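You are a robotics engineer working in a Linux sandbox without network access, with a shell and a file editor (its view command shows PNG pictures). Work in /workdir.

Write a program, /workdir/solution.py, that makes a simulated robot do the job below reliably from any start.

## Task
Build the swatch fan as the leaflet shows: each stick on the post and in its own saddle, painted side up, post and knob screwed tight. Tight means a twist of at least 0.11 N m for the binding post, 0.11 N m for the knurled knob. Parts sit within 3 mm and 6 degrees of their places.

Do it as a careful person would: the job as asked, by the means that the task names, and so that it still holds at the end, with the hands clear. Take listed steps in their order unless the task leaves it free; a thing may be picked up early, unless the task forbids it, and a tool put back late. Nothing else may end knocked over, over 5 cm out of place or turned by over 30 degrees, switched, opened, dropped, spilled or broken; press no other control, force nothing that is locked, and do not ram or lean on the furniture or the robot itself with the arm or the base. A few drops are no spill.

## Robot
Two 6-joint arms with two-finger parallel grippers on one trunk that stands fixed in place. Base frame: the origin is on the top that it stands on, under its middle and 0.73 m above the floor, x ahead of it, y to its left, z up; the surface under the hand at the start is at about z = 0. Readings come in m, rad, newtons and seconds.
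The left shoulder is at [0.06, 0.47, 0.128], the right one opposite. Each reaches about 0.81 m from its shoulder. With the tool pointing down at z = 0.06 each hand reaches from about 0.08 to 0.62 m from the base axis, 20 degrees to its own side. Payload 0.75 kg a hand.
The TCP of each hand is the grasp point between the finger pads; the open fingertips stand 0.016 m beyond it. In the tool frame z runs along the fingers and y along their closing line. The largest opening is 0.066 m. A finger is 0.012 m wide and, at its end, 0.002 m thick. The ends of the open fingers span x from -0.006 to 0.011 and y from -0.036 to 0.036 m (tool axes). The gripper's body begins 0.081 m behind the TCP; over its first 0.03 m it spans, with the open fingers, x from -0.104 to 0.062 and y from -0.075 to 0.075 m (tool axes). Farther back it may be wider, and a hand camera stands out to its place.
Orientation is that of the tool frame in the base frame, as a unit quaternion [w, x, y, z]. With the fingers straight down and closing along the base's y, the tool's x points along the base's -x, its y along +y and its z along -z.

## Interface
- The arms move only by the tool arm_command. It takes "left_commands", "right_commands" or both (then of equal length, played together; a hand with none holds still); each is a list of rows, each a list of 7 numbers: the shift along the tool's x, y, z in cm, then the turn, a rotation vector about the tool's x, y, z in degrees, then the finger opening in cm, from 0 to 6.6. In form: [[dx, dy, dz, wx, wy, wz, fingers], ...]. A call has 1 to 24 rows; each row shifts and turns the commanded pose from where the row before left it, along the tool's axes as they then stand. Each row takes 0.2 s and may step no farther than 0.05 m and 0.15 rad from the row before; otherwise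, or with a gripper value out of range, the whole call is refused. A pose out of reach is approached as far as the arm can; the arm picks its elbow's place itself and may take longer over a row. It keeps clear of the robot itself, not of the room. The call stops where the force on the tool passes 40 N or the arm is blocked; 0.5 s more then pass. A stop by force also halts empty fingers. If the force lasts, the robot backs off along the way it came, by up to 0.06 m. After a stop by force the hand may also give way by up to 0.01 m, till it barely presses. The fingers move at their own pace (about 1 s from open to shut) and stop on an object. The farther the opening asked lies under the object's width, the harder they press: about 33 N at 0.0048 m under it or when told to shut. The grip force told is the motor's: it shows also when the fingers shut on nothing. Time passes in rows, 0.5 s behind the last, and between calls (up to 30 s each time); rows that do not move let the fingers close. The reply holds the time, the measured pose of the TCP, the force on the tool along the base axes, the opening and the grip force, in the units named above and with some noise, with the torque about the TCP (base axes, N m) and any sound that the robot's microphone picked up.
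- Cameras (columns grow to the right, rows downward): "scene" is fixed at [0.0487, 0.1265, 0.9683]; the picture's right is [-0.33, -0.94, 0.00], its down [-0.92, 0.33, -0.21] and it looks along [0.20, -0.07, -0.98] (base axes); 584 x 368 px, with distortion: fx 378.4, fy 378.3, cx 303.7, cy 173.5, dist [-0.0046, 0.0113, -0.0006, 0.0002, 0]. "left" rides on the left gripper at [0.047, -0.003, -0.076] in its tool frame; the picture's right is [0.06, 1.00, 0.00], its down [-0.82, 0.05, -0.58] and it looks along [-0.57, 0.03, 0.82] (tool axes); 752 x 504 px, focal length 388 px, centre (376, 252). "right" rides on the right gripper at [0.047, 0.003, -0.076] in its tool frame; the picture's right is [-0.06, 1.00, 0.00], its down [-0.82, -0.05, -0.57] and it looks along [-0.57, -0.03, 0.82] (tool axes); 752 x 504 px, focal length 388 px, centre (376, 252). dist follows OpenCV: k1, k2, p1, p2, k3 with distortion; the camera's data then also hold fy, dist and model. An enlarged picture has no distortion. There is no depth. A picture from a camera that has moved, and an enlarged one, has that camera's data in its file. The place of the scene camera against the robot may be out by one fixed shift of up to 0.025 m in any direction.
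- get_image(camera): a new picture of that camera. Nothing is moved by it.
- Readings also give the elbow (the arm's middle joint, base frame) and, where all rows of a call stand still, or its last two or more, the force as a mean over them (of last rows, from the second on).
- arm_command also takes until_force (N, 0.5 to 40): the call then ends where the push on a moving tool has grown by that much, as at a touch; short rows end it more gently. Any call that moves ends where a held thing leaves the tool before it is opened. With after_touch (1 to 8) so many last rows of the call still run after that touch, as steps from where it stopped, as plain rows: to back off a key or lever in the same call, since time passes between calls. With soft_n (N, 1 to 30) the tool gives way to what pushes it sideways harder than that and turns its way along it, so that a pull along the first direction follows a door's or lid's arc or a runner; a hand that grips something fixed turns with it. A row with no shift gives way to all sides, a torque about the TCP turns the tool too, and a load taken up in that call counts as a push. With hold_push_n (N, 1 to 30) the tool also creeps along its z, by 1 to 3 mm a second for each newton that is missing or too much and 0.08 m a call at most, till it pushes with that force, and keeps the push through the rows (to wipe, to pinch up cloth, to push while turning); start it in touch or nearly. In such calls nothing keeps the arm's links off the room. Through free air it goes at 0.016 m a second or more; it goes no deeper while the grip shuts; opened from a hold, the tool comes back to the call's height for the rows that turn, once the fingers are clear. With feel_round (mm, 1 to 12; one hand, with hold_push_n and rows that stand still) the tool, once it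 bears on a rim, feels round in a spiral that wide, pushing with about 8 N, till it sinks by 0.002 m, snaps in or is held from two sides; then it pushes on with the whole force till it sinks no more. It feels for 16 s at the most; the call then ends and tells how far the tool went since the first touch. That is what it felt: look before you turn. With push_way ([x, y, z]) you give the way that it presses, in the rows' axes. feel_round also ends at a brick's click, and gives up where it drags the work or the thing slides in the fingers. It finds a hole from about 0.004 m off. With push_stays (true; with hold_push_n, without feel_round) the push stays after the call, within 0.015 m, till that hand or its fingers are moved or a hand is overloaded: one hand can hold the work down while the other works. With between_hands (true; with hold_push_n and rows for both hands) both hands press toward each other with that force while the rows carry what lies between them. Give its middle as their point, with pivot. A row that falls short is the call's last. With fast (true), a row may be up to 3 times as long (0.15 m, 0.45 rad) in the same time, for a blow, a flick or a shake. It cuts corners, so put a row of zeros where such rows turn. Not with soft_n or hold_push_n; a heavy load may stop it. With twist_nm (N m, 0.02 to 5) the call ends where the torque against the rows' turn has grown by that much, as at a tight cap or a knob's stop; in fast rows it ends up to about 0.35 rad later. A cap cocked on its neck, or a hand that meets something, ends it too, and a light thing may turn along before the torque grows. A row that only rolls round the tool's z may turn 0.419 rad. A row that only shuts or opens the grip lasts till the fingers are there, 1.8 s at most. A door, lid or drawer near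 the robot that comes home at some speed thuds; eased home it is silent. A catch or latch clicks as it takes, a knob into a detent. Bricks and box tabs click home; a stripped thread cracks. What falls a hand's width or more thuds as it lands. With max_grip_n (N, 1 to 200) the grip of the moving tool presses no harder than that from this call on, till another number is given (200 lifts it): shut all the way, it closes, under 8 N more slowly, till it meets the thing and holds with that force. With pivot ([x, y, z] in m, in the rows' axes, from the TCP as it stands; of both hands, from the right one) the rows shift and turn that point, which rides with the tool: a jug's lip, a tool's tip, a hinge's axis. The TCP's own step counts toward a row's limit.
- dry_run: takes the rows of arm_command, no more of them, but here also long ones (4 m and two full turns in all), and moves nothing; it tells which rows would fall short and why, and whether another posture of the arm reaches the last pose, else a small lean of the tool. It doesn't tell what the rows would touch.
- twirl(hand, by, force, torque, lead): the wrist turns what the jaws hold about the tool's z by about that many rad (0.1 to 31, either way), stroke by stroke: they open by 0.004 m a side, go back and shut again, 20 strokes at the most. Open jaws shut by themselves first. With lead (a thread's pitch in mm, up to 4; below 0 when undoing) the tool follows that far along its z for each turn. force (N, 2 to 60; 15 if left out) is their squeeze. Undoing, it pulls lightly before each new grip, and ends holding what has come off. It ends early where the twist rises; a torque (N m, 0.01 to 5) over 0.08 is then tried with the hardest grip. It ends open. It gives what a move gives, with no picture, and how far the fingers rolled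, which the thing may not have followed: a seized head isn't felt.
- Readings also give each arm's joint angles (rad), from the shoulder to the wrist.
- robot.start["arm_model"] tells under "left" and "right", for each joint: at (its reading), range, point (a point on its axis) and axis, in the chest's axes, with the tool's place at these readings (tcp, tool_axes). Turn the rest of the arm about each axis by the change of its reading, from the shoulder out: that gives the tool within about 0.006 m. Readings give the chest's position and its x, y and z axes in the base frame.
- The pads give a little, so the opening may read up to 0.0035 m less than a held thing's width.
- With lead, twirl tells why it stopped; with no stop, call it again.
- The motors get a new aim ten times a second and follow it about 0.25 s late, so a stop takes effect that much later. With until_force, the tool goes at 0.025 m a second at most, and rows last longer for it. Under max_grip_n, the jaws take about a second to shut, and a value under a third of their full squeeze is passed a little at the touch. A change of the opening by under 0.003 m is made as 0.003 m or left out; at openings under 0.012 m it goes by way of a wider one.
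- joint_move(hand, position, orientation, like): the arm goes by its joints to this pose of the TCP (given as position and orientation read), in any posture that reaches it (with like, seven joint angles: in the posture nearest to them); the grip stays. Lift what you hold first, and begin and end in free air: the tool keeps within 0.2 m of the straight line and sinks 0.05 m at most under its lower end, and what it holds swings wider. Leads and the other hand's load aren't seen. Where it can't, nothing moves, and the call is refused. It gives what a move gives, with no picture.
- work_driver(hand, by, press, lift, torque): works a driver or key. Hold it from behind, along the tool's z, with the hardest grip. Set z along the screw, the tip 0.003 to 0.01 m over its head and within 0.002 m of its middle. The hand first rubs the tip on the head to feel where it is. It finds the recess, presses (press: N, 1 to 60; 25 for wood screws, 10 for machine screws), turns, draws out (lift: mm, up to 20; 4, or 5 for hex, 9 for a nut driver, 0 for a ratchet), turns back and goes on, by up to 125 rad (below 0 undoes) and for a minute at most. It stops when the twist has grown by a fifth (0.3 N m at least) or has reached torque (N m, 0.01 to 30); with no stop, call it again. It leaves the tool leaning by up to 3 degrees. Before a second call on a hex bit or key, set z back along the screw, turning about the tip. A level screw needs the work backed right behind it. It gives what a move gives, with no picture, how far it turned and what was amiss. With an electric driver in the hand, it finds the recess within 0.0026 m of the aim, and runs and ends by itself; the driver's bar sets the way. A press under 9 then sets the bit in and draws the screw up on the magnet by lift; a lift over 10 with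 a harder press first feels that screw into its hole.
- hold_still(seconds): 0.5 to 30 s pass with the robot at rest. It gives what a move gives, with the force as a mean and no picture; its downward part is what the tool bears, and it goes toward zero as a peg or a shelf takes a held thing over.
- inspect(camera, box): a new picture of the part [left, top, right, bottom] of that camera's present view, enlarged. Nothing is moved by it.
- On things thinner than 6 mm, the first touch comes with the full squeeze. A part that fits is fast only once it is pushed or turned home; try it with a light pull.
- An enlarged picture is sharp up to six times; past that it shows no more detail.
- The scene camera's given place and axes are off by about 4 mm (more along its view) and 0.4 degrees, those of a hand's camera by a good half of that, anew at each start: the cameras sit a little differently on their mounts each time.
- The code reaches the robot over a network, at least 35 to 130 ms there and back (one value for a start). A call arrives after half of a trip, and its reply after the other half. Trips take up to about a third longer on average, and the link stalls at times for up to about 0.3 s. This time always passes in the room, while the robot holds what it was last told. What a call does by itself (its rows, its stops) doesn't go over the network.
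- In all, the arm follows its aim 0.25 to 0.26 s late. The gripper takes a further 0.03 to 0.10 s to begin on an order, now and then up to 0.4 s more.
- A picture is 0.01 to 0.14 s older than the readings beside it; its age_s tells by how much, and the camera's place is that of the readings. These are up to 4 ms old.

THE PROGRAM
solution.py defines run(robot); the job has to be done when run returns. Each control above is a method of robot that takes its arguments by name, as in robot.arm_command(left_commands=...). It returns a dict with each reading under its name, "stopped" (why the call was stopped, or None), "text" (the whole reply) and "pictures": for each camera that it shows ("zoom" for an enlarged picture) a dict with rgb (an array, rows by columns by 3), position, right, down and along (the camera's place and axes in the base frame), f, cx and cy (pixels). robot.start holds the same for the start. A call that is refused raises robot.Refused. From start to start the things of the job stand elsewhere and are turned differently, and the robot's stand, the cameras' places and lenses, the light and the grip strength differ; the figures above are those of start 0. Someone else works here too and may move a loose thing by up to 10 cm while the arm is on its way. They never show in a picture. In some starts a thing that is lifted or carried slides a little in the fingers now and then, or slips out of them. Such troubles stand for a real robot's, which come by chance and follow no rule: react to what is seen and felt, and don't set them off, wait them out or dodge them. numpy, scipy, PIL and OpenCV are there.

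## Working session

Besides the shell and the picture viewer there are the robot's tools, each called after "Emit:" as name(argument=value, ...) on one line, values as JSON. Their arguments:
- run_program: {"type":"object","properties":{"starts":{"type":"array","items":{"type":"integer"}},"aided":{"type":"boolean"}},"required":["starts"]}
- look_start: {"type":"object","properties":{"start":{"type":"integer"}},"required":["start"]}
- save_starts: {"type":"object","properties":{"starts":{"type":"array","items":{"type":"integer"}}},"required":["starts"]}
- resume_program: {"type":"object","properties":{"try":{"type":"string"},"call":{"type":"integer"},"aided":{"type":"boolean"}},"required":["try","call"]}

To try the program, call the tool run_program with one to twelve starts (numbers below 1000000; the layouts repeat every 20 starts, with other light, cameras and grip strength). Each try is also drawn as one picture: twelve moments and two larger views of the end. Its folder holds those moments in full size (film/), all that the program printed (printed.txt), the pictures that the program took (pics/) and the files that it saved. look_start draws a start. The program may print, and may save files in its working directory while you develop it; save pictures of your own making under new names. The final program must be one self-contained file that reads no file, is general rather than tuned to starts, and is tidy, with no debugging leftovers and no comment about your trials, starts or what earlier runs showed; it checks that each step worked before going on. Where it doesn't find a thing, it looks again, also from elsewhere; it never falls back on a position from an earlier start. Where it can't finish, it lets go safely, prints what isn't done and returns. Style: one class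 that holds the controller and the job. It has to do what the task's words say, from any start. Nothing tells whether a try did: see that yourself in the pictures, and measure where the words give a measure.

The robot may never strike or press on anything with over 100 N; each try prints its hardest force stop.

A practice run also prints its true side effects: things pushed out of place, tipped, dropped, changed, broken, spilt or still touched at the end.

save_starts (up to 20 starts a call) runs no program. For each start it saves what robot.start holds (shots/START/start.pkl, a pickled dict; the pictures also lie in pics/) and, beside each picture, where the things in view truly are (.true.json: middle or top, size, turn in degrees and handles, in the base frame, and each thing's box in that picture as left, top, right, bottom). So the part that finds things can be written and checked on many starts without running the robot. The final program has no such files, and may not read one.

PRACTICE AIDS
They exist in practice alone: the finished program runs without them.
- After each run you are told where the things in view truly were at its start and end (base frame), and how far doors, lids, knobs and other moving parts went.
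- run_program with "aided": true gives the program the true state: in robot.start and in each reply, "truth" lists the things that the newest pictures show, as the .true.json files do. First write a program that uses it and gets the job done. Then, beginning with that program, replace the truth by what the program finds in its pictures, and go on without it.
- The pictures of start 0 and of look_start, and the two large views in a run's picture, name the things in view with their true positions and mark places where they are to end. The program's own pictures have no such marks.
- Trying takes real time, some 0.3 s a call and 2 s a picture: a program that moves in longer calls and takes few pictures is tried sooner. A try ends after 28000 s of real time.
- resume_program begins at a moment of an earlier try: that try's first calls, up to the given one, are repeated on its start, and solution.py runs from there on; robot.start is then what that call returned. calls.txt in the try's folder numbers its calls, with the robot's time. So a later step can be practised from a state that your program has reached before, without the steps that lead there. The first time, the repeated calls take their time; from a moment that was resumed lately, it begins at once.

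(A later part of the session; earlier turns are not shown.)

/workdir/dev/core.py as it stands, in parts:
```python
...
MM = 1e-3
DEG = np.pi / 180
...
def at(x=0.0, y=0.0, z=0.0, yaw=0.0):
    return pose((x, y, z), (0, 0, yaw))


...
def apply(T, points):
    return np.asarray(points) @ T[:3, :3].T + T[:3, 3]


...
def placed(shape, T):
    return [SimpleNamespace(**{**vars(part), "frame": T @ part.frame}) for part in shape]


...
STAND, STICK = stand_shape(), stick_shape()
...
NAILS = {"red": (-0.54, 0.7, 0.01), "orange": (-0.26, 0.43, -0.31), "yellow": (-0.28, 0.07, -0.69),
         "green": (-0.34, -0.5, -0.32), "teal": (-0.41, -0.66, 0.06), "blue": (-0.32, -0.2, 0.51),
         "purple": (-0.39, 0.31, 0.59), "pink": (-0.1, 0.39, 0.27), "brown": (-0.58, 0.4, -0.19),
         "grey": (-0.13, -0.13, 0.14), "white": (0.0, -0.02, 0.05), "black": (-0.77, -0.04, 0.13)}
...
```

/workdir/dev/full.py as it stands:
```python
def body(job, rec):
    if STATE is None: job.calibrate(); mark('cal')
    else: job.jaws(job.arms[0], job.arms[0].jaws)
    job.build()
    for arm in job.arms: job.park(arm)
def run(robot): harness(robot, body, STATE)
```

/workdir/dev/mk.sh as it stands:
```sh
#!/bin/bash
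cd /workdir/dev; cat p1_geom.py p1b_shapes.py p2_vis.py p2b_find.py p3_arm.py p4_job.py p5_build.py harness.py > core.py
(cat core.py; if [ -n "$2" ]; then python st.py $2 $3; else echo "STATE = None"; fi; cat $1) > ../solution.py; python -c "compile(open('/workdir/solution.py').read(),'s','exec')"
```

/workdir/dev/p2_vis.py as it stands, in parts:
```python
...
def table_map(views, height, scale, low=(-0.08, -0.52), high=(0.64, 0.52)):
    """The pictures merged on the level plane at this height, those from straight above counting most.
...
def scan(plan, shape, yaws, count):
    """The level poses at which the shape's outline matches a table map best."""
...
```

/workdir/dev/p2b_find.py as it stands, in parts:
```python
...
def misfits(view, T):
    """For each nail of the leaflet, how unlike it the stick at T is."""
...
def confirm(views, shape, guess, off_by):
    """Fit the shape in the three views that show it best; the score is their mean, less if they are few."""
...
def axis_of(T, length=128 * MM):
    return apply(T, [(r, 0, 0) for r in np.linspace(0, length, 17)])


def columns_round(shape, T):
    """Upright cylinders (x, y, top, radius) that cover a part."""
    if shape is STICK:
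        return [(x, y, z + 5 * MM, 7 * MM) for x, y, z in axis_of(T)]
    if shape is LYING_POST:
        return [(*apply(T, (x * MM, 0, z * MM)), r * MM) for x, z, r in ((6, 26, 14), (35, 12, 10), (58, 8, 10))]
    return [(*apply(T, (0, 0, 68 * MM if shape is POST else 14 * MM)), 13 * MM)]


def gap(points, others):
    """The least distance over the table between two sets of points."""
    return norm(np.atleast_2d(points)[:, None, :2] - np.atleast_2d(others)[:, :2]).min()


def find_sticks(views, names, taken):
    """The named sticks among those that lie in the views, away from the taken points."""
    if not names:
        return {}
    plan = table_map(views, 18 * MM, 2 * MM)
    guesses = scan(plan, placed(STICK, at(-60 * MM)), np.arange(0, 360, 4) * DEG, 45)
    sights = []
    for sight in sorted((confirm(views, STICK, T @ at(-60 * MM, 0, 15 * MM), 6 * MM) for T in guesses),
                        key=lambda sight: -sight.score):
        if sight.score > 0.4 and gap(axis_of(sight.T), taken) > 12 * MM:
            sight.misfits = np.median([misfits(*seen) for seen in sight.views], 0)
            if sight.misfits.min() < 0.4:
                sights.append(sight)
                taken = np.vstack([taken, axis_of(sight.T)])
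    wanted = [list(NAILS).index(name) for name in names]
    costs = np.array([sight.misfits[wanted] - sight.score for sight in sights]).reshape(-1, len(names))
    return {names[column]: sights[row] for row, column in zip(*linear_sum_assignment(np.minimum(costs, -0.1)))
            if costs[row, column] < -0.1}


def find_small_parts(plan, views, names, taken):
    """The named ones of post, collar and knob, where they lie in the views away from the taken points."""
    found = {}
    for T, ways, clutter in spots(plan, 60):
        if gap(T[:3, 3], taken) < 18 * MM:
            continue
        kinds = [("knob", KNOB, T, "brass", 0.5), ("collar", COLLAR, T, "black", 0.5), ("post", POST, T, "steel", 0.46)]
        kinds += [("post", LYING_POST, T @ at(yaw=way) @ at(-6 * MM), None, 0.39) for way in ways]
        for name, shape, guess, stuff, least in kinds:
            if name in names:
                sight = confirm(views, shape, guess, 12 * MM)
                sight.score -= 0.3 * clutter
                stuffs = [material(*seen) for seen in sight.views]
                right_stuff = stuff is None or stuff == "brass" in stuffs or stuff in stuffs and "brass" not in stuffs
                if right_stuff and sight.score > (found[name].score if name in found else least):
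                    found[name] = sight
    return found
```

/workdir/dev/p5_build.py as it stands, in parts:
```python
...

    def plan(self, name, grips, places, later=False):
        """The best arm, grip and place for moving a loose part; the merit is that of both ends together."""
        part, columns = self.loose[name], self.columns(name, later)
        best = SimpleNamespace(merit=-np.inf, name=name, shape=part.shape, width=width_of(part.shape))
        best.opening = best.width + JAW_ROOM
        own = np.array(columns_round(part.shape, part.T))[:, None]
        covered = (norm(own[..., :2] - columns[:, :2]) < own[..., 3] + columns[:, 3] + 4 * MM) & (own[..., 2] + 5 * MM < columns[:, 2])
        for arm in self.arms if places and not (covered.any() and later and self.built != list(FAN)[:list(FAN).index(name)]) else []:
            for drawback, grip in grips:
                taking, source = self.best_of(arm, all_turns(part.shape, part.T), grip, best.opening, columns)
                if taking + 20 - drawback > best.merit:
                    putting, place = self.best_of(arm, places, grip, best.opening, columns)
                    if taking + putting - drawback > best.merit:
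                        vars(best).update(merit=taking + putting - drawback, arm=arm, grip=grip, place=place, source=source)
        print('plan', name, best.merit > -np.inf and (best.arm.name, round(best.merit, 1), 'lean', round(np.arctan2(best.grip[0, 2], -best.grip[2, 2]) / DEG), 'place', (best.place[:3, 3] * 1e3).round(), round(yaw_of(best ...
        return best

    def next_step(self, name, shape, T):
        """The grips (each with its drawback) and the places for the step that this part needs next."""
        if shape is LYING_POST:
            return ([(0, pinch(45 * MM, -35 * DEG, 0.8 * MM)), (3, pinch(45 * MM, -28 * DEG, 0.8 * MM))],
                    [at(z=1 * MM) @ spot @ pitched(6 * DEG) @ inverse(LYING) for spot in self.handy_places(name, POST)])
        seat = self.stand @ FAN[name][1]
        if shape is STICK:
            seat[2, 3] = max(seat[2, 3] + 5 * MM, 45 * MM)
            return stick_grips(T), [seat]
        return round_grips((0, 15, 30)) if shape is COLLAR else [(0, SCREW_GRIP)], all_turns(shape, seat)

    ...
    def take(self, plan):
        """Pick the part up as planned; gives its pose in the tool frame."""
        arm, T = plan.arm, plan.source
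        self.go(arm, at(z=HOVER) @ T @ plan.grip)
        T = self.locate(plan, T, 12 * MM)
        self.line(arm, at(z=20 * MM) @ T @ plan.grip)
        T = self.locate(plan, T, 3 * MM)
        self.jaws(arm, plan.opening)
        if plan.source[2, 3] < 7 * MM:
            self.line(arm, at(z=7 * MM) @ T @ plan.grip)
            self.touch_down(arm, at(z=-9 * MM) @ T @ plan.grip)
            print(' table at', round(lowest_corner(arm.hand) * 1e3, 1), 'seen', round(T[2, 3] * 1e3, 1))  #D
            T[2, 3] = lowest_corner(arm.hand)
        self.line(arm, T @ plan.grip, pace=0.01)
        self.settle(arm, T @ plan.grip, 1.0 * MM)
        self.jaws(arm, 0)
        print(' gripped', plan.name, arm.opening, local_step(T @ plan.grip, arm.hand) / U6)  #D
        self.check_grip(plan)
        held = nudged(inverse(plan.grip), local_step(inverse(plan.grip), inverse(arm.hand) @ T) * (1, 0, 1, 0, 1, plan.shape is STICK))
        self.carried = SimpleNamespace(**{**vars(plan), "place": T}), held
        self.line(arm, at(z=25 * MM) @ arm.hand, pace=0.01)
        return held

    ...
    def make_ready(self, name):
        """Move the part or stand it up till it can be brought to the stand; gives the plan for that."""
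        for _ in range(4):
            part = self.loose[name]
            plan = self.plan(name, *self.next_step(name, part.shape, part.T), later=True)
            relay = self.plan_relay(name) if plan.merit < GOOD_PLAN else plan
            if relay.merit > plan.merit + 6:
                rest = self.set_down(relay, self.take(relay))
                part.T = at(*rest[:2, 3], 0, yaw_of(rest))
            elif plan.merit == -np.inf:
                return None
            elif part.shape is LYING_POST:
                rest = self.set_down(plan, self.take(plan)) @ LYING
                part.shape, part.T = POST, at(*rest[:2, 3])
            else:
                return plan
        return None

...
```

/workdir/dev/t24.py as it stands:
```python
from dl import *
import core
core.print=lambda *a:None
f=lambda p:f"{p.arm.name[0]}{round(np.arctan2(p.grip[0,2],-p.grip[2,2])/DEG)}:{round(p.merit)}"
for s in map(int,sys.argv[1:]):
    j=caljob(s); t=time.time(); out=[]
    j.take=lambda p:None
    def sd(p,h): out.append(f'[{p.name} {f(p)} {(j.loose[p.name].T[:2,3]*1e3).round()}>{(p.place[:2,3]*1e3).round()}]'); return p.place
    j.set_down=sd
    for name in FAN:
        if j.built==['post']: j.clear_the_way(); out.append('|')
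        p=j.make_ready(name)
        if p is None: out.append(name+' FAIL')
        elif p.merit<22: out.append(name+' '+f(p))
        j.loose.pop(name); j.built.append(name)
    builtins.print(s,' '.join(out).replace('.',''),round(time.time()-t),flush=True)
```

```bash
cd /workdir/dev && python - <<'EOF'
import re
s=open('p2b_find.py').read()
s=s.replace('''        return [(x, y, z + 5 * MM, 7 * MM) for x, y, z in axis_of(T)]''','''        return [(*apply(T, (x * MM, 0, 5 * MM)), (6.5 if 0 < x < 100 else 8.5) * MM) for x in range(0, 121, 8)]''')
old=s[s.index('def find_sticks'):s.index('def find_small_parts')]
new='''def find_sticks(views, names, taken):
    """The named sticks among those that lie in the views, on their rests or on the table, away from the taken points."""
    found = {}
    for height in (15 * MM, 0):
        wanted = [name for name in names if name not in found]
        if not wanted:
            break
        guesses = scan(table_map(views, height + 3 * MM, 2 * MM), placed(STICK, at(-60 * MM)), np.arange(0, 360, 4) * DEG, 45)
        sights, others = [], np.vstack([taken, *(axis_of(sight.T) for sight in found.values())])
        for sight in sorted((confirm(views, STICK, T @ at(-60 * MM, 0, height), 6 * MM) for T in guesses), key=lambda sight: -sight.score):
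            if sight.score > 0.4 and gap(axis_of(sight.T), others) > 12 * MM:
                sight.misfits = np.median([misfits(*seen) for seen in sight.views], 0)
                if sight.misfits.min() < 0.4:
                    sights.append(sight)
                    others = np.vstack([others, axis_of(sight.T)])
        columns = [list(NAILS).index(name) for name in wanted]
        costs = np.array([sight.misfits[columns] - sight.score for sight in sights]).reshape(-1, len(wanted))
        found.update({wanted[column]: sights[row] for row, column in zip(*linear_sum_assignment(np.minimum(costs, -0.1)))
                      if costs[row, column] < -0.1})
    return found


'''
s=s.replace(old,new)
open('p2b_find.py','w').write(s)
s=open('p5_build.py').read()
a=s.index('    def plan(self, name, grips, places'); b=s.index('    def next_step')
blk=s[a:b].replace('best.','plan.').replace('best =','plan =').replace('vars(best)','vars(plan)').replace('return best','return plan')
s=s[:a]+blk+s[b:]
open('p5_build.py','w').write(s)
EOF
./mk.sh full.py; sed -n '/def plan(self/,/def next_step/p' p5_build.py; (timeout 550 python t24.py 1 2 5 8 9 > /tmp/a.txt & timeout 550 python t24.py 17 18 19 7 10 > /tmp/b.txt; wait); cat /tmp/a.txt /tmp/b.txt | cut -c1-260
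```

```text
    def plan(self, name, grips, places, later=False):
        """The best arm, grip and place for moving a loose part; the merit is that of both ends together."""
        part, columns = self.loose[name], self.columns(name, later)
        plan = SimpleNamespace(merit=-np.inf, name=name, shape=part.shape, width=width_of(part.shape))
        plan.opening = plan.width + JAW_ROOM
        own = np.array(columns_round(part.shape, part.T))[:, None]
        covered = (norm(own[..., :2] - columns[:, :2]) < own[..., 3] + columns[:, 3] + 4 * MM) & (own[..., 2] + 5 * MM < columns[:, 2])
        for arm in self.arms if places and not (covered.any() and later and self.built != list(FAN)[:list(FAN).index(name)]) else []:
            for drawback, grip in grips:
                taking, source = self.best_of(arm, all_turns(part.shape, part.T), grip, plan.opening, columns)
                if taking + 20 - drawback > plan.merit:
                    putting, place = self.best_of(arm, places, grip, plan.opening, columns)
                    if taking + putting - drawback > plan.merit:
                        vars(plan).update(merit=taking + putting - drawback, arm=arm, grip=grip, place=place, source=source)
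        print('plan', name, plan.merit > -np.inf and (plan.arm.name, round(plan.merit, 1), 'lean', round(np.arctan2(plan.grip[0, 2], -plan.grip[2, 2]) / DEG), 'place', (plan.place[:3, 3] * 1e3).round(), round(yaw_of(plan.place @ plan.grip @ FINGERS_DOWN) / DEG), 'from', round(yaw_of(plan.source @ plan.grip @ FINGERS_DOWN) / DEG)))  #D
        return plan

    def next_step(self, name, shape, T):
1 [post r0:38 [171 -60]>[ 364 -117]] [post r-35:29 [ 364 -117]>[353  89]] [blue l0:32 [257 101]>[373 105]] [grey l0:38 [291  92]>[ 63 140]] | 9
2 [post r0:35 [ 309 -150]>[ 354 -187]] [post r-35:33 [ 354 -187]>[298  97]] | grey l-12:20 9
5 [post l0:38 [342  -1]>[ 109 -108]] [post r-35:26 [ 109 -108]>[289  64]] [green r12:29 [229  93]>[  84 -258]] | 12
8 [post r-28:22 [118   5]>[378   2]] | 4
9 [post l-35:35 [305 148]>[114 -39]] | 4
17 [post l0:37 [314  89]>[ 64 127]] [post l-35:26 [ 64 127]>[127  98]] [orange l0:30 [238 144]>[349  33]] | 10
18 [post l-28:34 [473 246]>[359 121]] [blue l0:31 [272 200]>[146 -22]] [collar l0:39 [390  66]>[125 130]] | [yellow r0:26 [443 -54]>[ 169 -233]] 11
19 [post l0:38 [ 83 280]>[151 -98]] [post r-28:27 [151 -98]>[128  -3]] [green l0:29 [215 235]>[386 107]] [pink l0:31 [248 247]>[104 -67]] [knob l0:39 [327 133]>[ 70 145]] | 13
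7 [post l20:36 [111  82]>[ 71 140]] [post l-35:24 [ 71 140]>[114 -54]] [knob r0:38 [ 257 -107]>[ 120 -135]] [collar l0:39 [343  45]>[ 90 135]] | 14
10 [post l20:36 [131 -10]>[177  51]] [post l-28:26 [177  51]>[187 -12]] [knob l0:39 [310  91]>[165  90]] | 12
```

Emit:
run_program(starts=[1,2,5,7,10,13,14,18], aided=true)

```text
start 1: the program ran to its end; ended at 1495 s after 1086 calls; force stops 0; side effects: none; picture: runs/030_start1/film.png
truly, at the start (base frame, m): swatch stick middle [0.235, -0.277, 0.018], turned -89.0 degrees; swatch stick middle [0.245, 0.166, 0.018], turned 73.0 degrees; swatch stick middle [0.34, -0.277, 0.018], turned -89.0 degrees; swatch stick middle [0.144, 0.195, 0.018], turned 73.0 degrees; swatch stick middle [0.163, -0.278, 0.018], turned -91.0 degrees; swatch stick middle [0.278, 0.157, 0.018], turned 74.0 degrees; swatch stick middle [0.268, -0.277, 0.018], turned -91.0 degrees; swatch stick middle [0.176, 0.186, 0.018], turned 74.0 degrees; swatch stick middle [0.199, -0.278, 0.018], turned -90.0 degrees; swatch stick middle [0.31, 0.148, 0.018], turned 75.0 degrees; swatch stick middle [0.209, 0.176, 0.018], turned 75.0 degrees; swatch stick middle [0.304, -0.277, 0.018], turned -90.0 degrees; spacer collar middle [0.093, -0.017, 0.005], turned 171.0 degrees; binding post middle [0.143, -0.064, 0.008], turned 117.0 degrees; knurled knob middle [0.141, -0.152, 0.007], turned -3.0 degrees; fan stand middle [0.275, -0.035, 0.032], turned -90.0 degrees
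truly, at the end (base frame, m): swatch stick middle [0.249, 0.018, 0.027], turned 80.0 degrees; swatch stick middle [0.263, 0.014, 0.03], turned 67.0 degrees; swatch stick middle [0.275, 0.007, 0.033], turned 53.0 degrees; swatch stick middle [0.285, -0.003, 0.036], turned 39.0 degrees; swatch stick middle [0.294, -0.016, 0.039], turned 24.0 degrees; swatch stick middle [0.298, -0.029, 0.042], turned 11.0 degrees; swatch stick middle [0.299, -0.044, 0.045], turned -3.0 degrees; swatch stick middle [0.297, -0.058, 0.048], turned -17.0 degrees; swatch stick middle [0.29, -0.072, 0.051], turned -31.0 degrees; swatch stick middle [0.282, -0.083, 0.055], turned -45.0 degrees; swatch stick middle [0.27, -0.091, 0.058], turned -59.0 degrees; swatch stick middle [0.257, -0.097, 0.061], turned -73.0 degrees; spacer collar middle [0.239, -0.041, 0.064], turned 117.0 degrees; binding post middle [0.239, -0.041, 0.046], turned -79.0 degrees; knurled knob middle [0.239, -0.041, 0.078], turned -3.0 degrees; open polish bottle middle [0.269, -0.45, 0.033], turned -78.0 degrees
built 15 ["[454] Setback with ('green',): the green does not go down to its place", "[849] Setback with ('black',): the black does not go down to its place"] calls 1086 cpu 78

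start 2: the program ran to its end; ended at 1119 s after 825 calls; force stops 0; side effects: none; picture: runs/030_start2/film.png
truly, at the start (base frame, m): swatch stick middle [0.194, -0.277, 0.018], turned -90.0 degrees; swatch stick middle [0.198, 0.175, 0.018], turned 67.0 degrees; swatch stick middle [0.299, -0.278, 0.018], turned -90.0 degrees; swatch stick middle [0.1, 0.214, 0.018], turned 67.0 degrees; swatch stick middle [0.122, -0.276, 0.018], turned -92.0 degrees; swatch stick middle [0.229, 0.163, 0.018], turned 68.0 degrees; swatch stick middle [0.227, -0.277, 0.018], turned -92.0 degrees; swatch stick middle [0.132, 0.202, 0.018], turned 68.0 degrees; swatch stick middle [0.158, -0.276, 0.018], turned -91.0 degrees; swatch stick middle [0.261, 0.15, 0.018], turned 69.0 degrees; swatch stick middle [0.163, 0.189, 0.018], turned 69.0 degrees; swatch stick middle [0.263, -0.278, 0.018], turned -91.0 degrees; spacer collar middle [0.119, -0.02, 0.005], turned -75.0 degrees; binding post middle [0.281, -0.153, 0.009], turned 124.0 degrees; knurled knob middle [0.33, 0.02, 0.007], turned 18.0 degrees; leaflet middle [0.525, 0.041, 0.133], turned -99.0 degrees
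truly, at the end (base frame, m): swatch stick middle [0.205, 0.02, 0.027], turned 79.0 degrees; swatch stick middle [0.219, 0.017, 0.03], turned 64.0 degrees; swatch stick middle [0.231, 0.008, 0.033], turned 51.0 degrees; swatch stick middle [0.241, -0.002, 0.036], turned 37.0 degrees; swatch stick middle [0.248, -0.015, 0.039], turned 23.0 degrees; swatch stick middle [0.252, -0.028, 0.042], turned 9.0 degrees; swatch stick middle [0.254, -0.043, 0.045], turned -5.0 degrees; swatch stick middle [0.25, -0.058, 0.048], turned -19.0 degrees; swatch stick middle [0.244, -0.07, 0.051], turned -33.0 degrees; swatch stick middle [0.234, -0.082, 0.055], turned -47.0 degrees; swatch stick middle [0.223, -0.09, 0.058], turned -60.0 degrees; swatch stick middle [0.209, -0.095, 0.061], turned -75.0 degrees; binding post middle [0.194, -0.038, 0.046], turned -129.0 degrees; knurled knob middle [0.194, -0.038, 0.078], turned 40.0 degrees; header sign middle [0.355, -0.445, 0.064], turned -90.0 degrees; open polish bottle middle [0.275, -0.403, 0.033], turned -96.0 degrees
built 15 [] calls 825 cpu 74

start 5: the program ran to its end; ended at 315 s after 160 calls; force stops 0; side effects: none; picture: runs/030_start5/film.png
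truly, at the start (base frame, m): swatch stick middle [0.243, -0.24, 0.018], turned -71.0 degrees; swatch stick middle [0.285, 0.201, 0.018], turned 120.0 degrees; swatch stick middle [0.343, -0.208, 0.018], turned -71.0 degrees; swatch stick middle [0.196, 0.146, 0.018], turned 120.0 degrees; swatch stick middle [0.175, -0.262, 0.018], turned -73.0 degrees; swatch stick middle [0.314, 0.219, 0.018], turned 121.0 degrees; swatch stick middle [0.274, -0.23, 0.018], turned -73.0 degrees; swatch stick middle [0.225, 0.164, 0.018], turned 121.0 degrees; swatch stick middle [0.209, -0.251, 0.018], turned -72.0 degrees; swatch stick middle [0.343, 0.236, 0.018], turned 122.0 degrees; swatch stick middle [0.254, 0.182, 0.018], turned 122.0 degrees; swatch stick middle [0.309, -0.219, 0.018], turned -72.0 degrees; spacer collar middle [0.436, -0.293, 0.005], turned -101.0 degrees; binding post middle [0.363, 0.02, 0.009], turned 59.0 degrees; knurled knob middle [0.104, 0.029, 0.007], turned 134.0 degrees; fan stand middle [0.225, -0.035, 0.032], turned -90.0 degrees
truly, at the end (base frame, m): swatch stick middle [0.243, -0.24, 0.018], turned -71.0 degrees; swatch stick middle [0.285, 0.201, 0.018], turned 120.0 degrees; swatch stick middle [0.343, -0.208, 0.018], turned -71.0 degrees; swatch stick middle [0.196, 0.146, 0.018], turned 120.0 degrees; swatch stick middle [0.175, -0.262, 0.018], turned -73.0 degrees; swatch stick middle [0.314, 0.219, 0.018], turned 121.0 degrees; swatch stick middle [0.274, -0.23, 0.018], turned -73.0 degrees; swatch stick middle [0.225, 0.164, 0.018], turned 121.0 degrees; swatch stick middle [0.209, -0.251, 0.018], turned -72.0 degrees; swatch stick middle [0.343, 0.236, 0.018], turned 122.0 degrees; swatch stick middle [0.254, 0.182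, 0.018], turned 122.0 degrees; swatch stick middle [0.309, -0.219, 0.018], turned -72.0 degrees; spacer collar middle [0.436, -0.293, 0.005], turned -101.0 degrees; binding post middle [0.363, 0.02, 0.009], turned 59.0 degrees; knurled knob middle [0.104, 0.029, 0.007], turned 134.0 degrees; stick rest middle [0.258, -0.233, 0.008], turned -72.0 degrees
435, in persist
    step(*details)
    ~~~~^^^^^^^^^^
  File "solution.py", line 1394, in fit
    raise Setback(f"the {name} is nowhere to be seen")
<run_path>.Setback: the post is nowhere to be seen

built 0 ["[78] Setback with ('post',): the post is nowhere to be seen", "[118] Setback with ('post',): the post is nowhere to be seen", "[160] Setback with ('post',): the post is nowhere to be seen"] calls 160 cpu 47

start 7: the program ran to its end; ended at 1451 s after 1012 calls; force stops 0; side effects: none; picture: runs/030_start7/film.png
truly, at the start (base frame, m): swatch stick middle [0.235, -0.215, 0.018], turned -78.0 degrees; swatch stick middle [0.232, 0.273, 0.018], turned 89.0 degrees; swatch stick middle [0.338, -0.195, 0.018], turned -78.0 degrees; swatch stick middle [0.127, 0.274, 0.018], turned 89.0 degrees; swatch stick middle [0.164, -0.228, 0.018], turned -80.0 degrees; swatch stick middle [0.266, 0.273, 0.018], turned 90.0 degrees; swatch stick middle [0.267, -0.208, 0.018], turned -80.0 degrees; swatch stick middle [0.161, 0.274, 0.018], turned 90.0 degrees; swatch stick middle [0.199, -0.221, 0.018], turned -79.0 degrees; swatch stick middle [0.3, 0.273, 0.018], turned 91.0 degrees; swatch stick middle [0.195, 0.273, 0.018], turned 91.0 degrees; swatch stick middle [0.302, -0.202, 0.018], turned -79.0 degrees; spacer collar middle [0.333, 0.045, 0.005], turned 167.0 degrees; binding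 post middle [0.087, 0.053, 0.009], turned 165.0 degrees; knurled knob middle [0.247, -0.107, 0.007], turned -5.0 degrees; stick rest middle [0.251, -0.21, 0.008], turned -79.0 degrees
truly, at the end (base frame, m): swatch stick middle [0.205, 0.071, 0.027], turned 78.0 degrees; swatch stick middle [0.218, 0.066, 0.03], turned 65.0 degrees; swatch stick middle [0.231, 0.058, 0.033], turned 50.0 degrees; swatch stick middle [0.241, 0.048, 0.036], turned 36.0 degrees; swatch stick middle [0.248, 0.036, 0.039], turned 23.0 degrees; swatch stick middle [0.252, 0.022, 0.042], turned 8.0 degrees; swatch stick middle [0.252, 0.008, 0.045], turned -5.0 degrees; swatch stick middle [0.249, -0.007, 0.048], turned -20.0 degrees; swatch stick middle [0.243, -0.02, 0.051], turned -33.0 degrees; swatch stick middle [0.233, -0.031, 0.055], turned -47.0 degrees; swatch stick middle [0.221, -0.039, 0.058], turned -62.0 degrees; swatch stick middle [0.208, -0.045, 0.061], turned -76.0 degrees; spacer collar middle [0.193, 0.013, 0.064], turned -93.0 degrees; binding post middle [0.193, 0.013, 0.046], turned 82.0 degrees; knurled knob middle [0.193, 0.013, 0.078], turned 101.0 degrees; header sign middle [0.355, -0.395, 0.064], turned -90.0 degrees
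built 15 ["[507] Setback with ('purple',): the purple does not go down to its place", "[852] Setback with ('knob',): the knob is nowhere to be seen"] calls 1012 cpu 74

start 10: the program ran to its end; ended at 1413 s after 954 calls; force stops 0; side effects: fan black is still touched; picture: runs/030_start10/film.png
truly, at the start (base frame, m): swatch stick middle [0.268, -0.253, 0.018], turned -90.0 degrees; swatch stick middle [0.31, 0.215, 0.018], turned 80.0 degrees; swatch stick middle [0.373, -0.255, 0.018], turned -90.0 degrees; swatch stick middle [0.206, 0.232, 0.018], turned 80.0 degrees; swatch stick middle [0.196, -0.251, 0.018], turned -92.0 degrees; swatch stick middle [0.343, 0.209, 0.018], turned 81.0 degrees; swatch stick middle [0.301, -0.253, 0.018], turned -92.0 degrees; swatch stick middle [0.24, 0.226, 0.018], turned 81.0 degrees; swatch stick middle [0.232, -0.252, 0.018], turned -91.0 degrees; swatch stick middle [0.377, 0.204, 0.018], turned 82.0 degrees; swatch stick middle [0.273, 0.221, 0.018], turned 82.0 degrees; swatch stick middle [0.337, -0.254, 0.018], turned -91.0 degrees; spacer collar middle [0.227, 0.093, 0.005], turned 21.0 degrees; binding post middle [0.101, -0.003, 0.008], turned 125.0 degrees; knurled knob middle [0.31, 0.089, 0.007], turned 101.0 degrees; fan stand middle [0.275, -0.035, 0.032], turned -90.0 degrees
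truly, at the end (base frame, m): swatch stick middle [0.254, 0.02, 0.027], turned 78.0 degrees; swatch stick middle [0.267, 0.016, 0.03], turned 65.0 degrees; swatch stick middle [0.28, 0.008, 0.033], turned 51.0 degrees; swatch stick middle [0.29, -0.003, 0.036], turned 37.0 degrees; swatch stick middle [0.297, -0.015, 0.039], turned 23.0 degrees; swatch stick middle [0.301, -0.029, 0.042], turned 9.0 degrees; swatch stick middle [0.302, -0.043, 0.045], turned -4.0 degrees; swatch stick middle [0.299, -0.057, 0.048], turned -18.0 degrees; swatch stick middle [0.292, -0.071, 0.051], turned -33.0 degrees; swatch stick middle [0.283, -0.082, 0.055], turned -47.0 degrees; swatch stick middle [0.271, -0.09, 0.058], turned -61.0 degrees; swatch stick middle [0.258, -0.095, 0.073], turned -75.0 degrees; spacer collar middle [0.227, 0.093, 0.005], turned 21.0 degrees; binding post middle [0.242, -0.038, 0.046], turned 155.0 degrees; knurled knob middle [0.125, -0.076, 0.007], turned 100.0 degrees; fan stand middle [0.272, -0.037, 0.032], turned -88.0 degrees
hread(plan, self.take(plan))
  File "solution.py", line 1280, in thread
    raise Setback(f"the {plan.name} does not go down to its place")
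<run_path>.Setback: the black does not go down to its place

built 12 ["[386] Setback with ('green',): the green does not go down to its place", "[568] Setback with ('pink',): the pink is out of reach", "[789] Setback with ('black',): the black does not go down to its place", "[873] Setback with ('black',): the black does not go down to its place", "[954] Setback with ('black',): the black does not go down to its place"] calls 954 cpu 78

start 13: the program ran to its end; ended at 1330 s after 959 calls; force stops 0; side effects: none; picture: runs/030_start13/film.png
truly, at the start (base frame, m): swatch stick middle [0.29, -0.25, 0.018], turned -91.0 degrees; swatch stick middle [0.328, 0.182, 0.018], turned 89.0 degrees; swatch stick middle [0.395, -0.253, 0.018], turned -91.0 degrees; swatch stick middle [0.223, 0.182, 0.018], turned 89.0 degrees; swatch stick middle [0.218, -0.247, 0.018], turned -93.0 degrees; swatch stick middle [0.362, 0.182, 0.018], turned 90.0 degrees; swatch stick middle [0.323, -0.251, 0.018], turned -93.0 degrees; swatch stick middle [0.257, 0.182, 0.018], turned 90.0 degrees; swatch stick middle [0.254, -0.248, 0.018], turned -92.0 degrees; swatch stick middle [0.396, 0.182, 0.018], turned 91.0 degrees; swatch stick middle [0.291, 0.182, 0.018], turned 91.0 degrees; swatch stick middle [0.359, -0.252, 0.018], turned -92.0 degrees; spacer collar middle [0.513, -0.239, 0.005], turned 70.0 degrees; binding post middle [0.144, 0.107, 0.008], turned 71.0 degrees; knurled knob middle [0.125, -0.087, 0.007], turned 50.0 degrees; stick rest middle [0.307, -0.248, 0.008], turned -92.0 degrees
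truly, at the end (base frame, m): swatch stick middle [0.251, 0.02, 0.027], turned 79.0 degrees; swatch stick middle [0.265, 0.016, 0.03], turned 66.0 degrees; swatch stick middle [0.277, 0.008, 0.033], turned 52.0 degrees; swatch stick middle [0.288, -0.003, 0.036], turned 38.0 degrees; swatch stick middle [0.295, -0.014, 0.039], turned 24.0 degrees; swatch stick middle [0.3, -0.028, 0.042], turned 10.0 degrees; swatch stick middle [0.3, -0.043, 0.045], turned -4.0 degrees; swatch stick middle [0.297, -0.057, 0.048], turned -18.0 degrees; swatch stick middle [0.291, -0.07, 0.051], turned -32.0 degrees; swatch stick middle [0.283, -0.081, 0.055], turned -46.0 degrees; swatch stick middle [0.271, -0.09, 0.058], turned -59.0 degrees; swatch stick middle [0.258, -0.097, 0.061], turned -74.0 degrees; spacer collar middle [0.241, -0.039, 0.064], turned 84.0 degrees; binding post middle [0.241, -0.039, 0.046], turned 145.0 degrees; knurled knob middle [0.241, -0.039, 0.078], turned 74.0 degrees; open polish bottle middle [0.269, -0.45, 0.033], turned -78.0 degrees
built 15 ["[213] Setback with ('red',): stopped in row 2 (right hand): the held thing left the tool; ", "[721] Setback with ('black',): the black does not go on"] calls 959 cpu 64

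start 14: the program ran to its end; ended at 1364 s after 918 calls; force stops 0; side effects: none; picture: runs/030_start14/film.png
truly, at the start (base frame, m): swatch stick middle [0.305, -0.128, 0.018], turned -101.0 degrees; swatch stick middle [0.342, 0.288, 0.018], turned 78.0 degrees; swatch stick middle [0.408, -0.149, 0.018], turned -101.0 degrees; swatch stick middle [0.239, 0.308, 0.018], turned 78.0 degrees; swatch stick middle [0.235, -0.113, 0.018], turned -103.0 degrees; swatch stick middle [0.375, 0.282, 0.018], turned 79.0 degrees; swatch stick middle [0.338, -0.134, 0.018], turned -103.0 degrees; swatch stick middle [0.272, 0.302, 0.018], turned 79.0 degrees; swatch stick middle [0.27, -0.121, 0.018], turned -102.0 degrees; swatch stick middle [0.408, 0.275, 0.018], turned 80.0 degrees; swatch stick middle [0.305, 0.295, 0.018], turned 80.0 degrees; swatch stick middle [0.373, -0.142, 0.018], turned -102.0 degrees; spacer collar middle [0.366, 0.089, 0.005], turned -158.0 degrees; binding post middle [0.148, 0.197, 0.009], turned 76.0 degrees; knurled knob middle [0.448, 0.163, 0.007], turned 161.0 degrees; fan stand middle [0.275, 0.065, 0.032], turned -90.0 degrees
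truly, at the end (base frame, m): swatch stick middle [0.26, 0.122, 0.027], turned 76.0 degrees; swatch stick middle [0.273, 0.117, 0.03], turned 62.0 degrees; swatch stick middle [0.285, 0.108, 0.033], turned 48.0 degrees; swatch stick middle [0.295, 0.097, 0.036], turned 34.0 degrees; swatch stick middle [0.301, 0.084, 0.039], turned 20.0 degrees; swatch stick middle [0.305, 0.07, 0.042], turned 5.0 degrees; swatch stick middle [0.304, 0.056, 0.045], turned -8.0 degrees; swatch stick middle [0.3, 0.041, 0.048], turned -22.0 degrees; swatch stick middle [0.293, 0.029, 0.051], turned -36.0 degrees; swatch stick middle [0.283, 0.018, 0.055], turned -50.0 degrees; swatch stick middle [0.271, 0.011, 0.058], turned -64.0 degrees; swatch stick middle [0.257, 0.006, 0.061], turned -78.0 degrees; spacer collar middle [0.245, 0.064, 0.064], turned 40.0 degrees; binding post middle [0.245, 0.064, 0.046], turned -147.0 degrees; knurled knob middle [0.245, 0.064, 0.078], turned 95.0 degrees; open polish bottle middle [0.269, -0.35, 0.033], turned -78.0 degrees
built 15 ["[109] Setback with ('post',): the post is not where it was", "[663] Setback with ('black',): the black does not go down to its place"] calls 918 cpu 70

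start 18: the program ran to its end; ended at 1345 s after 944 calls; force stops 0; side effects: none; picture: runs/030_start18/film.png
truly, at the start (base frame, m): swatch stick middle [0.347, -0.135, 0.018], turned -78.0 degrees; swatch stick middle [0.24, 0.26, 0.018], turned 84.0 degrees; swatch stick middle [0.45, -0.115, 0.018], turned -78.0 degrees; swatch stick middle [0.135, 0.269, 0.018], turned 84.0 degrees; swatch stick middle [0.276, -0.148, 0.018], turned -80.0 degrees; swatch stick middle [0.274, 0.257, 0.018], turned 85.0 degrees; swatch stick middle [0.38, -0.129, 0.018], turned -80.0 degrees; swatch stick middle [0.169, 0.267, 0.018], turned 85.0 degrees; swatch stick middle [0.312, -0.142, 0.018], turned -79.0 degrees; swatch stick middle [0.307, 0.254, 0.018], turned 86.0 degrees; swatch stick middle [0.203, 0.264, 0.018], turned 86.0 degrees; swatch stick middle [0.415, -0.122, 0.018], turned -79.0 degrees; spacer collar middle [0.386, 0.063, 0.005], turned 34.0 degrees; binding post middle [0.451, 0.215, 0.009], turned -125.0 degrees; knurled knob middle [0.099, 0.029, 0.007], turned 21.0 degrees; stick rest middle [0.363, -0.13, 0.008], turned -79.0 degrees
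truly, at the end (base frame, m): swatch stick middle [0.258, 0.124, 0.027], turned 77.0 degrees; swatch stick middle [0.272, 0.119, 0.03], turned 62.0 degrees; swatch stick middle [0.284, 0.111, 0.033], turned 48.0 degrees; swatch stick middle [0.294, 0.099, 0.036], turned 34.0 degrees; swatch stick middle [0.3, 0.087, 0.039], turned 20.0 degrees; swatch stick middle [0.304, 0.072, 0.042], turned 7.0 degrees; swatch stick middle [0.304, 0.058, 0.045], turned -8.0 degrees; swatch stick middle [0.3, 0.044, 0.048], turned -22.0 degrees; swatch stick middle [0.293, 0.031, 0.051], turned -35.0 degrees; swatch stick middle [0.284, 0.02, 0.055], turned -49.0 degrees; swatch stick middle [0.271, 0.013, 0.058], turned -63.0 degrees; swatch stick middle [0.258, 0.007, 0.061], turned -78.0 degrees; spacer collar middle [0.39, 0.065, 0.005], turned 49.0 degrees; binding post middle [0.245, 0.066, 0.046], turned 115.0 degrees; knurled knob middle [0.099, 0.029, 0.007], turned 21.0 degrees; open polish bottle middle [0.269, -0.35, 0.033], turned -78.0 degrees
5, in persist
    step(*details)
    ~~~~^^^^^^^^^^
  File "solution.py", line 1394, in fit
    raise Setback(f"the {name} is nowhere to be seen")
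<run_path>.Setback: the collar is nowhere to be seen

built 13 ["[415] Setback with ('teal',): the teal does not go down to its place", "[502] Setback with ('teal',): the teal does not go down to its place", "[854] Setback with ('collar',): the collar does not go down to its place", "[902] Setback with ('collar',): the collar is nowhere to be seen", "[944] Setback with ('collar',): the collar is nowhere to be seen"] calls 944 cpu 79
```

```bash
cd /workdir/dev; cat o.sh; ./o.sh 030_start1 425 456 200; echo; ./o.sh 030_start1 820 850 200
```

```text
#!/bin/bash
# o.sh run from to : condensed log
awk -v a=$2 -v b=$3 '{n=$1; gsub(/[\[\]]/,"",n); if (n+0>=a && n+0<=b) print}' /workdir/runs/$1/out.txt | grep -v -e colour | sed 's/np.float64//g; s/stopped in row/row/; s/the force on the tool changed by as much as[ a-z]*/force/; s/   */ /g' | cut -c1-${4:-200}
[426] fan 0.61 1086 [-0.39 -0.02 0.16 0. 0. 0.04]
[426] sight green 0.51 slid [ 0.02 0.03 -0.11 -0.03 -0.03 -0.01] rel [ 0.17 -0.57 1.51 -0.12 -0.08 -0.04]
[428] fan 0.62 1096 [ 0.25 -0.07 -0.17 0.02 -0.02 -0.04]
[428] sight green 0.52 slid [-0.02 -0. 0.08 -0.01 -0.04 0. ] rel [-0.64 0.04 -1.75 -0.01 0.08 0.02]
[430] fan 0.62 1091 [-0.15 0.03 0.04 0.01 0.01 0.01]
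[430] sight green 0.51 slid [ 0.01 0.01 -0.02 -0.07 -0.12 -0.01] rel [-0.57 -0.06 -1.8 -0.34 0.1 -0.25]
[432] fan 0.63 1087 [ 0.05 -0.03 -0.02 -0.02 0.01 0.04]
[432] sight green 0.51 slid [-0. -0.01 0.03 -0.01 -0.02 0.01] rel [-0.59 -0.13 -1.75 -0. -0.05 -0.09]
[436] fan 0.63 1101 [ 0.12 0.08 0.09 -0.01 0.01 -0.04]
[436] sight green 0.51 slid [-0. -0.03 0.04 -0.02 0.02 0.02] rel [-0.46 -0.23 1.77 0.01 -0.07 -0.04]
[438] fan 0.63 1095 [-0.23 -0.18 0.2 -0.03 0.01 -0.08]
[438] sight green 0.51 slid [-0.05 -0. -0.04 0.03 -0.02 0. ] rel [ 0.58 0.65 -4.26 -0.24 0. 0.13]
[440] stop: row 13 (left hand): force[-2.0, 3.2, 0.1] [-0.09, -0.12, 0.0]
[442] stop: row 12 (left hand): force[-4.4, 11.5, -2.4] [-0.15, 0.01, -0.07]
[443] fan 0.62 1091 [ 0.09 0.13 -0.14 -0.01 0.02 0.03]
[443] sight green 0.54 slid [ 0.09 -0.01 0.45 0.01 -3.14 0.16] rel [ 1.05 -0.33 -9.34 -1. -2.9 0.13]
[445] stop: row 12 (left hand): force[-1.6, 5.0, -1.4] [-0.1, -0.05, -0.03]
[447] stop: row 14 (left hand): force[0.4, -1.4, 1.1] [0.02, -0.08, -0.01]
[448] fan 0.63 1122 [ 0.19 -0.07 0.1 0.01 -0.01 0.05]
[448] sight green 0.52 slid [ 0.01 0.01 -0.16 0. -0.19 -0.01] rel [ 0.54 -0.79 -10.69 -1.79 -1.26 0.05]
[450] stop: row 15 (left hand): force[0.6, -1.8, 0.5] [0.0, -0.06, 0.01]
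[451] fan 0.63 1126 [ 0.07 -0.1 -0.06 -0. 0.01 0.04]
[451] sight green 0.52 slid [-0. 0.01 -0. 0.01 0. -0. ] rel [ 0.54 -0.81 -10.77 -1.96 -0.71 0.16]
[453] stop: row 13 (left hand): force[-4.5, 12.8, -2.7] [-0.11, -0.08, 0.07]
[454] fan 0.64 1091 [-0.26 0.09 0.07 0.01 0. -0.03]
[454] sight green 0.52 slid [-0.02 0.01 -0.01 -0.01 -0.01 0. ] rel [ 0.5 -0.28 -9.88 -1.72 -0.44 0.13]
[454] Setback with ('green',): the green does not go down to its place

[822] locate black 0.69 148 [ 0.76 0.06 -1.1 -0. 0. -0.02] [0.51 0.21 2.24] z 13.6
[824] locate black 0.67 123 [ 0.01 -0.34 -0.14 0. -0. 0.06] [0.44 0.18 1.83] z 13.4
[829] gripped black 0.0147 [-0.33 0.3 0.23 0.07 -0.16 -0.5 ]
[835] fan 0.49 1006 [ 0.44 -1.56 0.22 -0.06 0.03 -0.04]
[835] sight black 0.57 slid [-0.12 0.12 0.27 -0.05 -0.36 0.16] rel [-0.8 -2.93 11.48 0.04 -0.31 0.31]
[839] fan 0.48 978 [-0.03 0.07 0.59 -0.04 -0.02 0.11]
[839] sight black 0.52 slid [-0.02 -0.06 -0.12 0.04 -0.35 0.14] rel [-0.32 -0.39 1.48 0.11 -0.24 0.07]
[841] fan 0.48 978 [-0.18 -0.15 -0.09 -0.04 -0. -0.03]
[841] sight black 0.58 slid [-0.02 0.08 -0.01 -0.08 -0.45 -0.17] rel [-1.18 0.43 -3.14 0.03 -0.6 -0.13]
[843] fan 0.47 952 [ 0.2 -0.04 -0.09 -0. 0.04 -0.01]
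[843] sight black 0.62 slid [ 0.18 0.09 0.29 -0.05 -0.6 0. ] rel [ -1.36 0.28 -11.52 0.04 -0.32 -0. ]
[845] fan 0.46 963 [ 0. -0.18 -0.08 -0.04 -0.01 0.07]
[845] sight black 0.61 slid [ 0.03 -0. 0.12 -0.02 -0.29 -0.06] rel [ -1.39 0.37 -11.37 0.39 -0.08 0. ]
[847] fan 0.47 968 [-0.01 0.06 -0.09 -0. 0.01 -0.02]
[847] sight black 0.61 slid [ 0.02 0. 0.1 0.01 -0.12 0.05] rel [ -1.34 0.35 -11.09 0.41 0.43 0.31]
[849] fan 0.47 963 [-0.09 0.01 0.19 -0. 0.02 -0.01]
[849] sight black 0.63 slid [ 0.03 -0.05 0.03 0.04 -0.12 0.05] rel [ -1.33 0.31 -11.24 0.48 0.35 0.09]
[849] Setback with ('black',): the black does not go down to its place
```

```bash
cd /workdir/dev && ./o.sh 030_start10 755 960 170
```

```text
[756] fan 0.56 2505 [ 0.27 0.03 -0.05 0.09 0.02 0.07]
[756] place white 0.62 [-0.36 0.25 -1.15 -0.17 -0.36 -0.48]
[756] plan black ('right', (27.0), 'lean', 12, 'place', array([240., -36., 62.]), -74, 'from', -91)
[762] locate black 0.7 251 [ 0.58 0.72 -0.95 0. -0.01 0.09] [0.57 0.16 1.06] z 13.7
[764] locate black 0.71 302 [ 0.69 -0.15 -0.78 -0. -0. -0.02] [0.61 0.16 0.9 ] z 12.9
[768] gripped black 0.0149 [ 0.02 0.33 -0.4 -0.11 0.04 -0.11]
[774] fan 0.54 1482 [ 1.85 -0.03 -0.24 0.04 0.05 -0.01]
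[774] sight black 0.7 slid [ 0.31 -0.09 0.17 0.2 -0.95 -0.18] rel [-0.34 -2.85 13.04 0.23 -1.02 -0.13]
[779] fan 0.52 1483 [ 0.03 0.26 0.14 0.05 -0.01 -0.09]
[779] sight black 0.7 slid [ 0.07 -0.02 -0.09 0.01 -0.14 0. ] rel [ 0.31 0.56 1.61 0.27 -0.28 0.12]
[781] fan 0.52 1433 [-0.18 -0.03 0.07 0.03 0. -0.05]
[781] sight black 0.67 slid [ 0.1 -0.02 -0.1 0.06 -0.06 0.01] rel [ 0.63 0.1 -3.43 -0.15 -0.2 -0.02]
[783] fan 0.51 1448 [ 0.13 -0.05 0.13 0.01 0. -0. ]
[783] sight black 0.67 slid [-0.03 -0.01 0.36 -0.05 -1.54 -0. ] rel [ 0.56 0.15 -11.59 0.04 -1.53 -0.21]
[785] fan 0.51 1442 [-0.06 -0.03 0.09 0. -0. 0.01]
[785] sight black 0.68 slid [-0.03 0.02 0.03 -0.04 -0.29 -0.03] rel [ 0.36 0.25 -11.41 0.44 0.1 -0.19]
[787] fan 0.5 1437 [0.03 0.08 0.11 0. 0. 0. ]
[787] sight black 0.68 slid [ 0.01 0. 0.16 -0.06 -1.78 -0.02] rel [ 0.38 0.22 -11.51 0.38 -1.38 -0.06]
[789] fan 0.5 1427 [ 0.05 -0.18 -0.16 0. 0.05 -0.05]
[789] sight black 0.68 slid [ 0.03 -0.01 -0.04 0.13 -0.17 0. ] rel [ 0.28 0.25 -11.49 0.42 0.18 -0.02]
[789] Setback with ('black',): the black does not go down to its place
[798] stop: row 16 (right hand): force[1.4, 2.0, 1.4] [0.07, -0.09, 0.0]
[800] stop: row 6 (right hand): force[-1.3, -1.8, -0.4] [0.07, -0.12, 0.03]
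[800] set down [ 0.71 0.36 -4.12 0.19 -0.17 -0.25]
[842] stock {'black': [340.0, -189.0, 15.0, -92, 0.65], 'collar': [225.0, 93.0, -0.0, 0, 0.61], 'knob': [125.0, -74.0, 0.0, 0, 0.61]}
[842] plan black ('right', (25.1), 'lean', 12, 'place', array([240., -36., 62.]), -74, 'from', -92)
[847] locate black 0.71 251 [ 0.83 0.55 -1.9 -0. -0. 0.03] [0.58 0.16 1.12] z 12.8
[849] locate black 0.71 302 [-0.02 -0.07 0.2 -0. -0. 0.14] [0.6 0.16 0.87] z 13.0
[852] gripped black 0.0149 [-0.71 -0.06 -0. -0.14 -0.16 -0.12]
[858] fan 0.53 1453 [ 1.97 0.17 -0.33 0.04 0.04 0.06]
[858] sight black 0.71 slid [ 0.62 -0.08 0.06 0.17 -0.99 0.04] rel [ 0.87 -3.17 12.97 0.26 -1.28 -0.12]
[863] fan 0.52 1446 [-0.46 -0.27 -0.97 0.03 0.01 -0.09]
[863] sight black 0.7 slid [ 0.2 -0.01 -0.27 -0. -0.24 -0. ] rel [-0.09 -0.02 2.04 -0.19 -0.2 -0.02]
[865] fan 0.52 1419 [ 0.34 0.28 1.21 0.03 -0.01 -0.04]
[865] sight black 0.68 slid [ 0.13 -0.03 -0.13 0.02 -0.06 0.01] rel [ 0.4 0.18 -3.24 0.14 -0.15 -0.3 ]
[867] fan 0.51 1446 [-0.06 0.13 -0.04 0.03 -0. -0.1 ]
[867] sight black 0.68 slid [ 0.07 -0.03 0.14 0.08 -1.79 -0.02] rel [ 0.54 0.14 -11.63 0.2 -1.74 -0.24]
[869] fan 0.51 1435 [-0.16 -0.04 0.04 0.01 0. 0.04]
[869] sight black 0.68 slid [-0. 0.03 0.04 -0.08 -0.38 -0.06] rel [ 0.38 0.25 -11.5 0.33 -0.09 -0.03]
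[871] fan 0.5 1439 [-0.06 0.04 -0.01 0.02 -0. -0.01]
[871] sight black 0.63 slid [ 1.51 0.01 0.67 0.05 -1.53 -0.11] rel [ 1.79 0.35 -11.07 0.67 -1. 0.01]
[873] fan 0.51 1436 [ 0.14 0.16 0.32 0.02 -0.01 0.01]
[873] sight black 0.68 slid [-1.29 -0.06 -0.57 -0.01 -2.08 -0.01] rel [ 0.46 0.24 -11.84 0.15 -2.3 0.01]
[873] Setback with ('black',): the black does not go down to its place
[882] stop: row 16 (right hand): force[1.2, 0.9, 1.2] [0.01, -0.07, -0.03]
[884] stop: row 6 (right hand): force[-5.6, -5.4, 1.2] [0.06, -0.1, -0.06]
[884] set down [ 0.6 -0.21 -3.93 -0.18 0.11 0.09]
[924] stock {'black': [340.0, -188.0, 15.0, -92, 0.66], 'collar': [225.0, 93.0, -0.0, 0, 0.61]}
[924] plan black ('right', (24.2), 'lean', 12, 'place', array([240., -36., 62.]), -74, 'from', -92)
[929] locate black 0.7 252 [ 0.75 0.8 -1.44 0. -0. 0.09] [0.6 0.16 1.12] z 13.1
[931] locate black 0.71 302 [ 0.08 0.06 -0.2 -0. -0. -0.02] [0.6 0.16 0.88] z 12.9
[935] gripped black 0.0146 [ 0.16 -0.54 1.69 0.04 0.06 0.01]
[941] fan 0.53 1482 [ 1.87 0.17 -0.3 0.02 0.04 0.05]
[941] sight black 0.69 slid [ 0.4 -0.03 0.03 0.13 -1.04 0.49] rel [ 0.19 -2.91 13.34 0.15 -1.12 0.65]
[944] fan 0.53 1428 [ 0.09 -0.08 0.29 0.04 -0.01 -0.17]
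[944] sight black 0.7 slid [ 0.15 -0.02 -0.21 0.02 -0.19 0.01] rel [ 0.32 0.05 0.82 -0.05 -0.28 0.14]
[946] fan 0.52 1413 [0.01 0.26 0.03 0.04 0.01 0.03]
[946] sight black 0.68 slid [ 0.17 -0.16 -0.13 0.12 -0.26 -0. ] rel [ 0.97 -0.85 -6.59 0.02 -0.48 -0.25]
[948] fan 0.5 1440 [-0.01 0.08 -0.1 0.02 0. -0.11]
[948] sight black 0.68 slid [ 0.04 -0.05 -0.01 -0.03 -1.06 0.02] rel [ 1.04 -0.82 -11.78 -0.08 -1.17 0.17]
[950] fan 0.51 1420 [-0.14 -0.13 -0.03 0.01 0.02 0.09]
[950] sight black 0.68 slid [ 0.06 0.04 0.02 -0.1 -0.53 0.04] rel [ 0.81 -0.6 -11.67 0.08 -0.26 0. ]
[952] fan 0.5 1422 [-0.02 0.03 0.18 0.02 0.01 -0.06]
[952] sight black 0.67 slid [ 0.08 -0.06 0.17 -0.04 -2.27 -0.04] rel [ 0.74 -0.34 -11.83 0.3 -2.04 -0.03]
[954] fan 0.5 1432 [-0.04 0.05 0.05 0.02 0. -0.07]
[954] sight black 0.69 slid [ 0.01 0.03 0.09 0.01 -0.67 0.04] rel [ 0.54 -0.3 -11.79 0.52 -0.47 0.16]
[954] Setback with ('black',): the black does not go down to its place
[954] Traceback (most recent call last):
```

```bash
cd /workdir/dev && cat sf.py cl.py; python sf.py 030_start10 2 1 781,783,785,789; python cl.py 030_start10 779 790 | cut -c1-260
```

```text
# sf.py run cols scale ns|- [box]: pictures with their fits drawn
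from dl import *
d=load(sys.argv[1]); ns=sys.argv[4].split(',') if len(sys.argv)>4 and sys.argv[4]!='-' else None
box=eval(sys.argv[5]) if len(sys.argv)>5 else (0,0,752,504); ims=[]
for v in views(d):
    if ns is None or str(v.n) in ns or v.e['tag'] in ns:
        items=[((STAND+[s for n in k for s in placed(*FAN[n])]) if isinstance(k,list) else LYING_POST if k=='lying' else FAN[k][0],T) for k,T in v.e.get('fits',[])]
        sc=max(1,int(float(sys.argv[3]))); im=draw(v,items,sc,0.8)[box[1]*sc:box[3]*sc,box[0]*sc:box[2]*sc].copy(); cv2.putText(im,f"{v.n} {v.e['tag']}",(4,22),0,.7,(255,0,0),2); ims.append(im)
mont(ims,int(sys.argv[2]),min(1,float(sys.argv[3])))
from dl import *
d=load(sys.argv[1]); a,b=int(sys.argv[2]),int(sys.argv[3])
for e in d['log'][a-1:b]:
    r=e['reply']
    if 'time' not in r: continue
    h=e['args'].get('hand') or ('left' if 'left_commands' in e['args'] else 'right')
    o={k:v for k,v in e['args'].items() if 'commands' not in k and k not in('hand','like','position','orientation')}; n=len(e['args'].get(h+'_commands',[]))
    print(e['n'],e['name'][:5],h[0],n,o,r['time'],(np.array(r[h+'_position'])*1e3).round(1),r[h+'_ft_force'],r[h+'_opening'],r[h+'_finger_force'],r['stopped'],[l for l in r['text'].split('\n') if not l.startswith(('left','right','time','chest','truth'))][:3])
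780 arm_c r 5 {} 1131.1 [245.1 -40.4  90. ] [-0.2, 1.0, 4.2] 0.0149 32.7 None []
782 arm_c r 9 {'until_force': 15} 1133.7 [245.3 -40.4  81.6] [0.7, 2.8, 14.7] 0.0149 33.2 None []
784 arm_c r 6 {'until_force': 15} 1135.8 [245.3 -40.7  81.6] [2.1, 7.4, 6.5] 0.0149 32.9 None []
786 arm_c r 6 {'until_force': 15} 1137.8 [245.3 -40.8  81.4] [-0.7, 0.4, 13.9] 0.0149 32.9 None []
788 arm_c r 6 {'until_force': 15} 1139.8 [245.6 -41.1  81.2] [1.6, 7.1, 6.8] 0.0149 32.4 None []
790 joint l 0 {} 1140.8 [255.6 418.2 300.7] [0.2, 0.4, -0.9] 0.0657 0.0 None []
```

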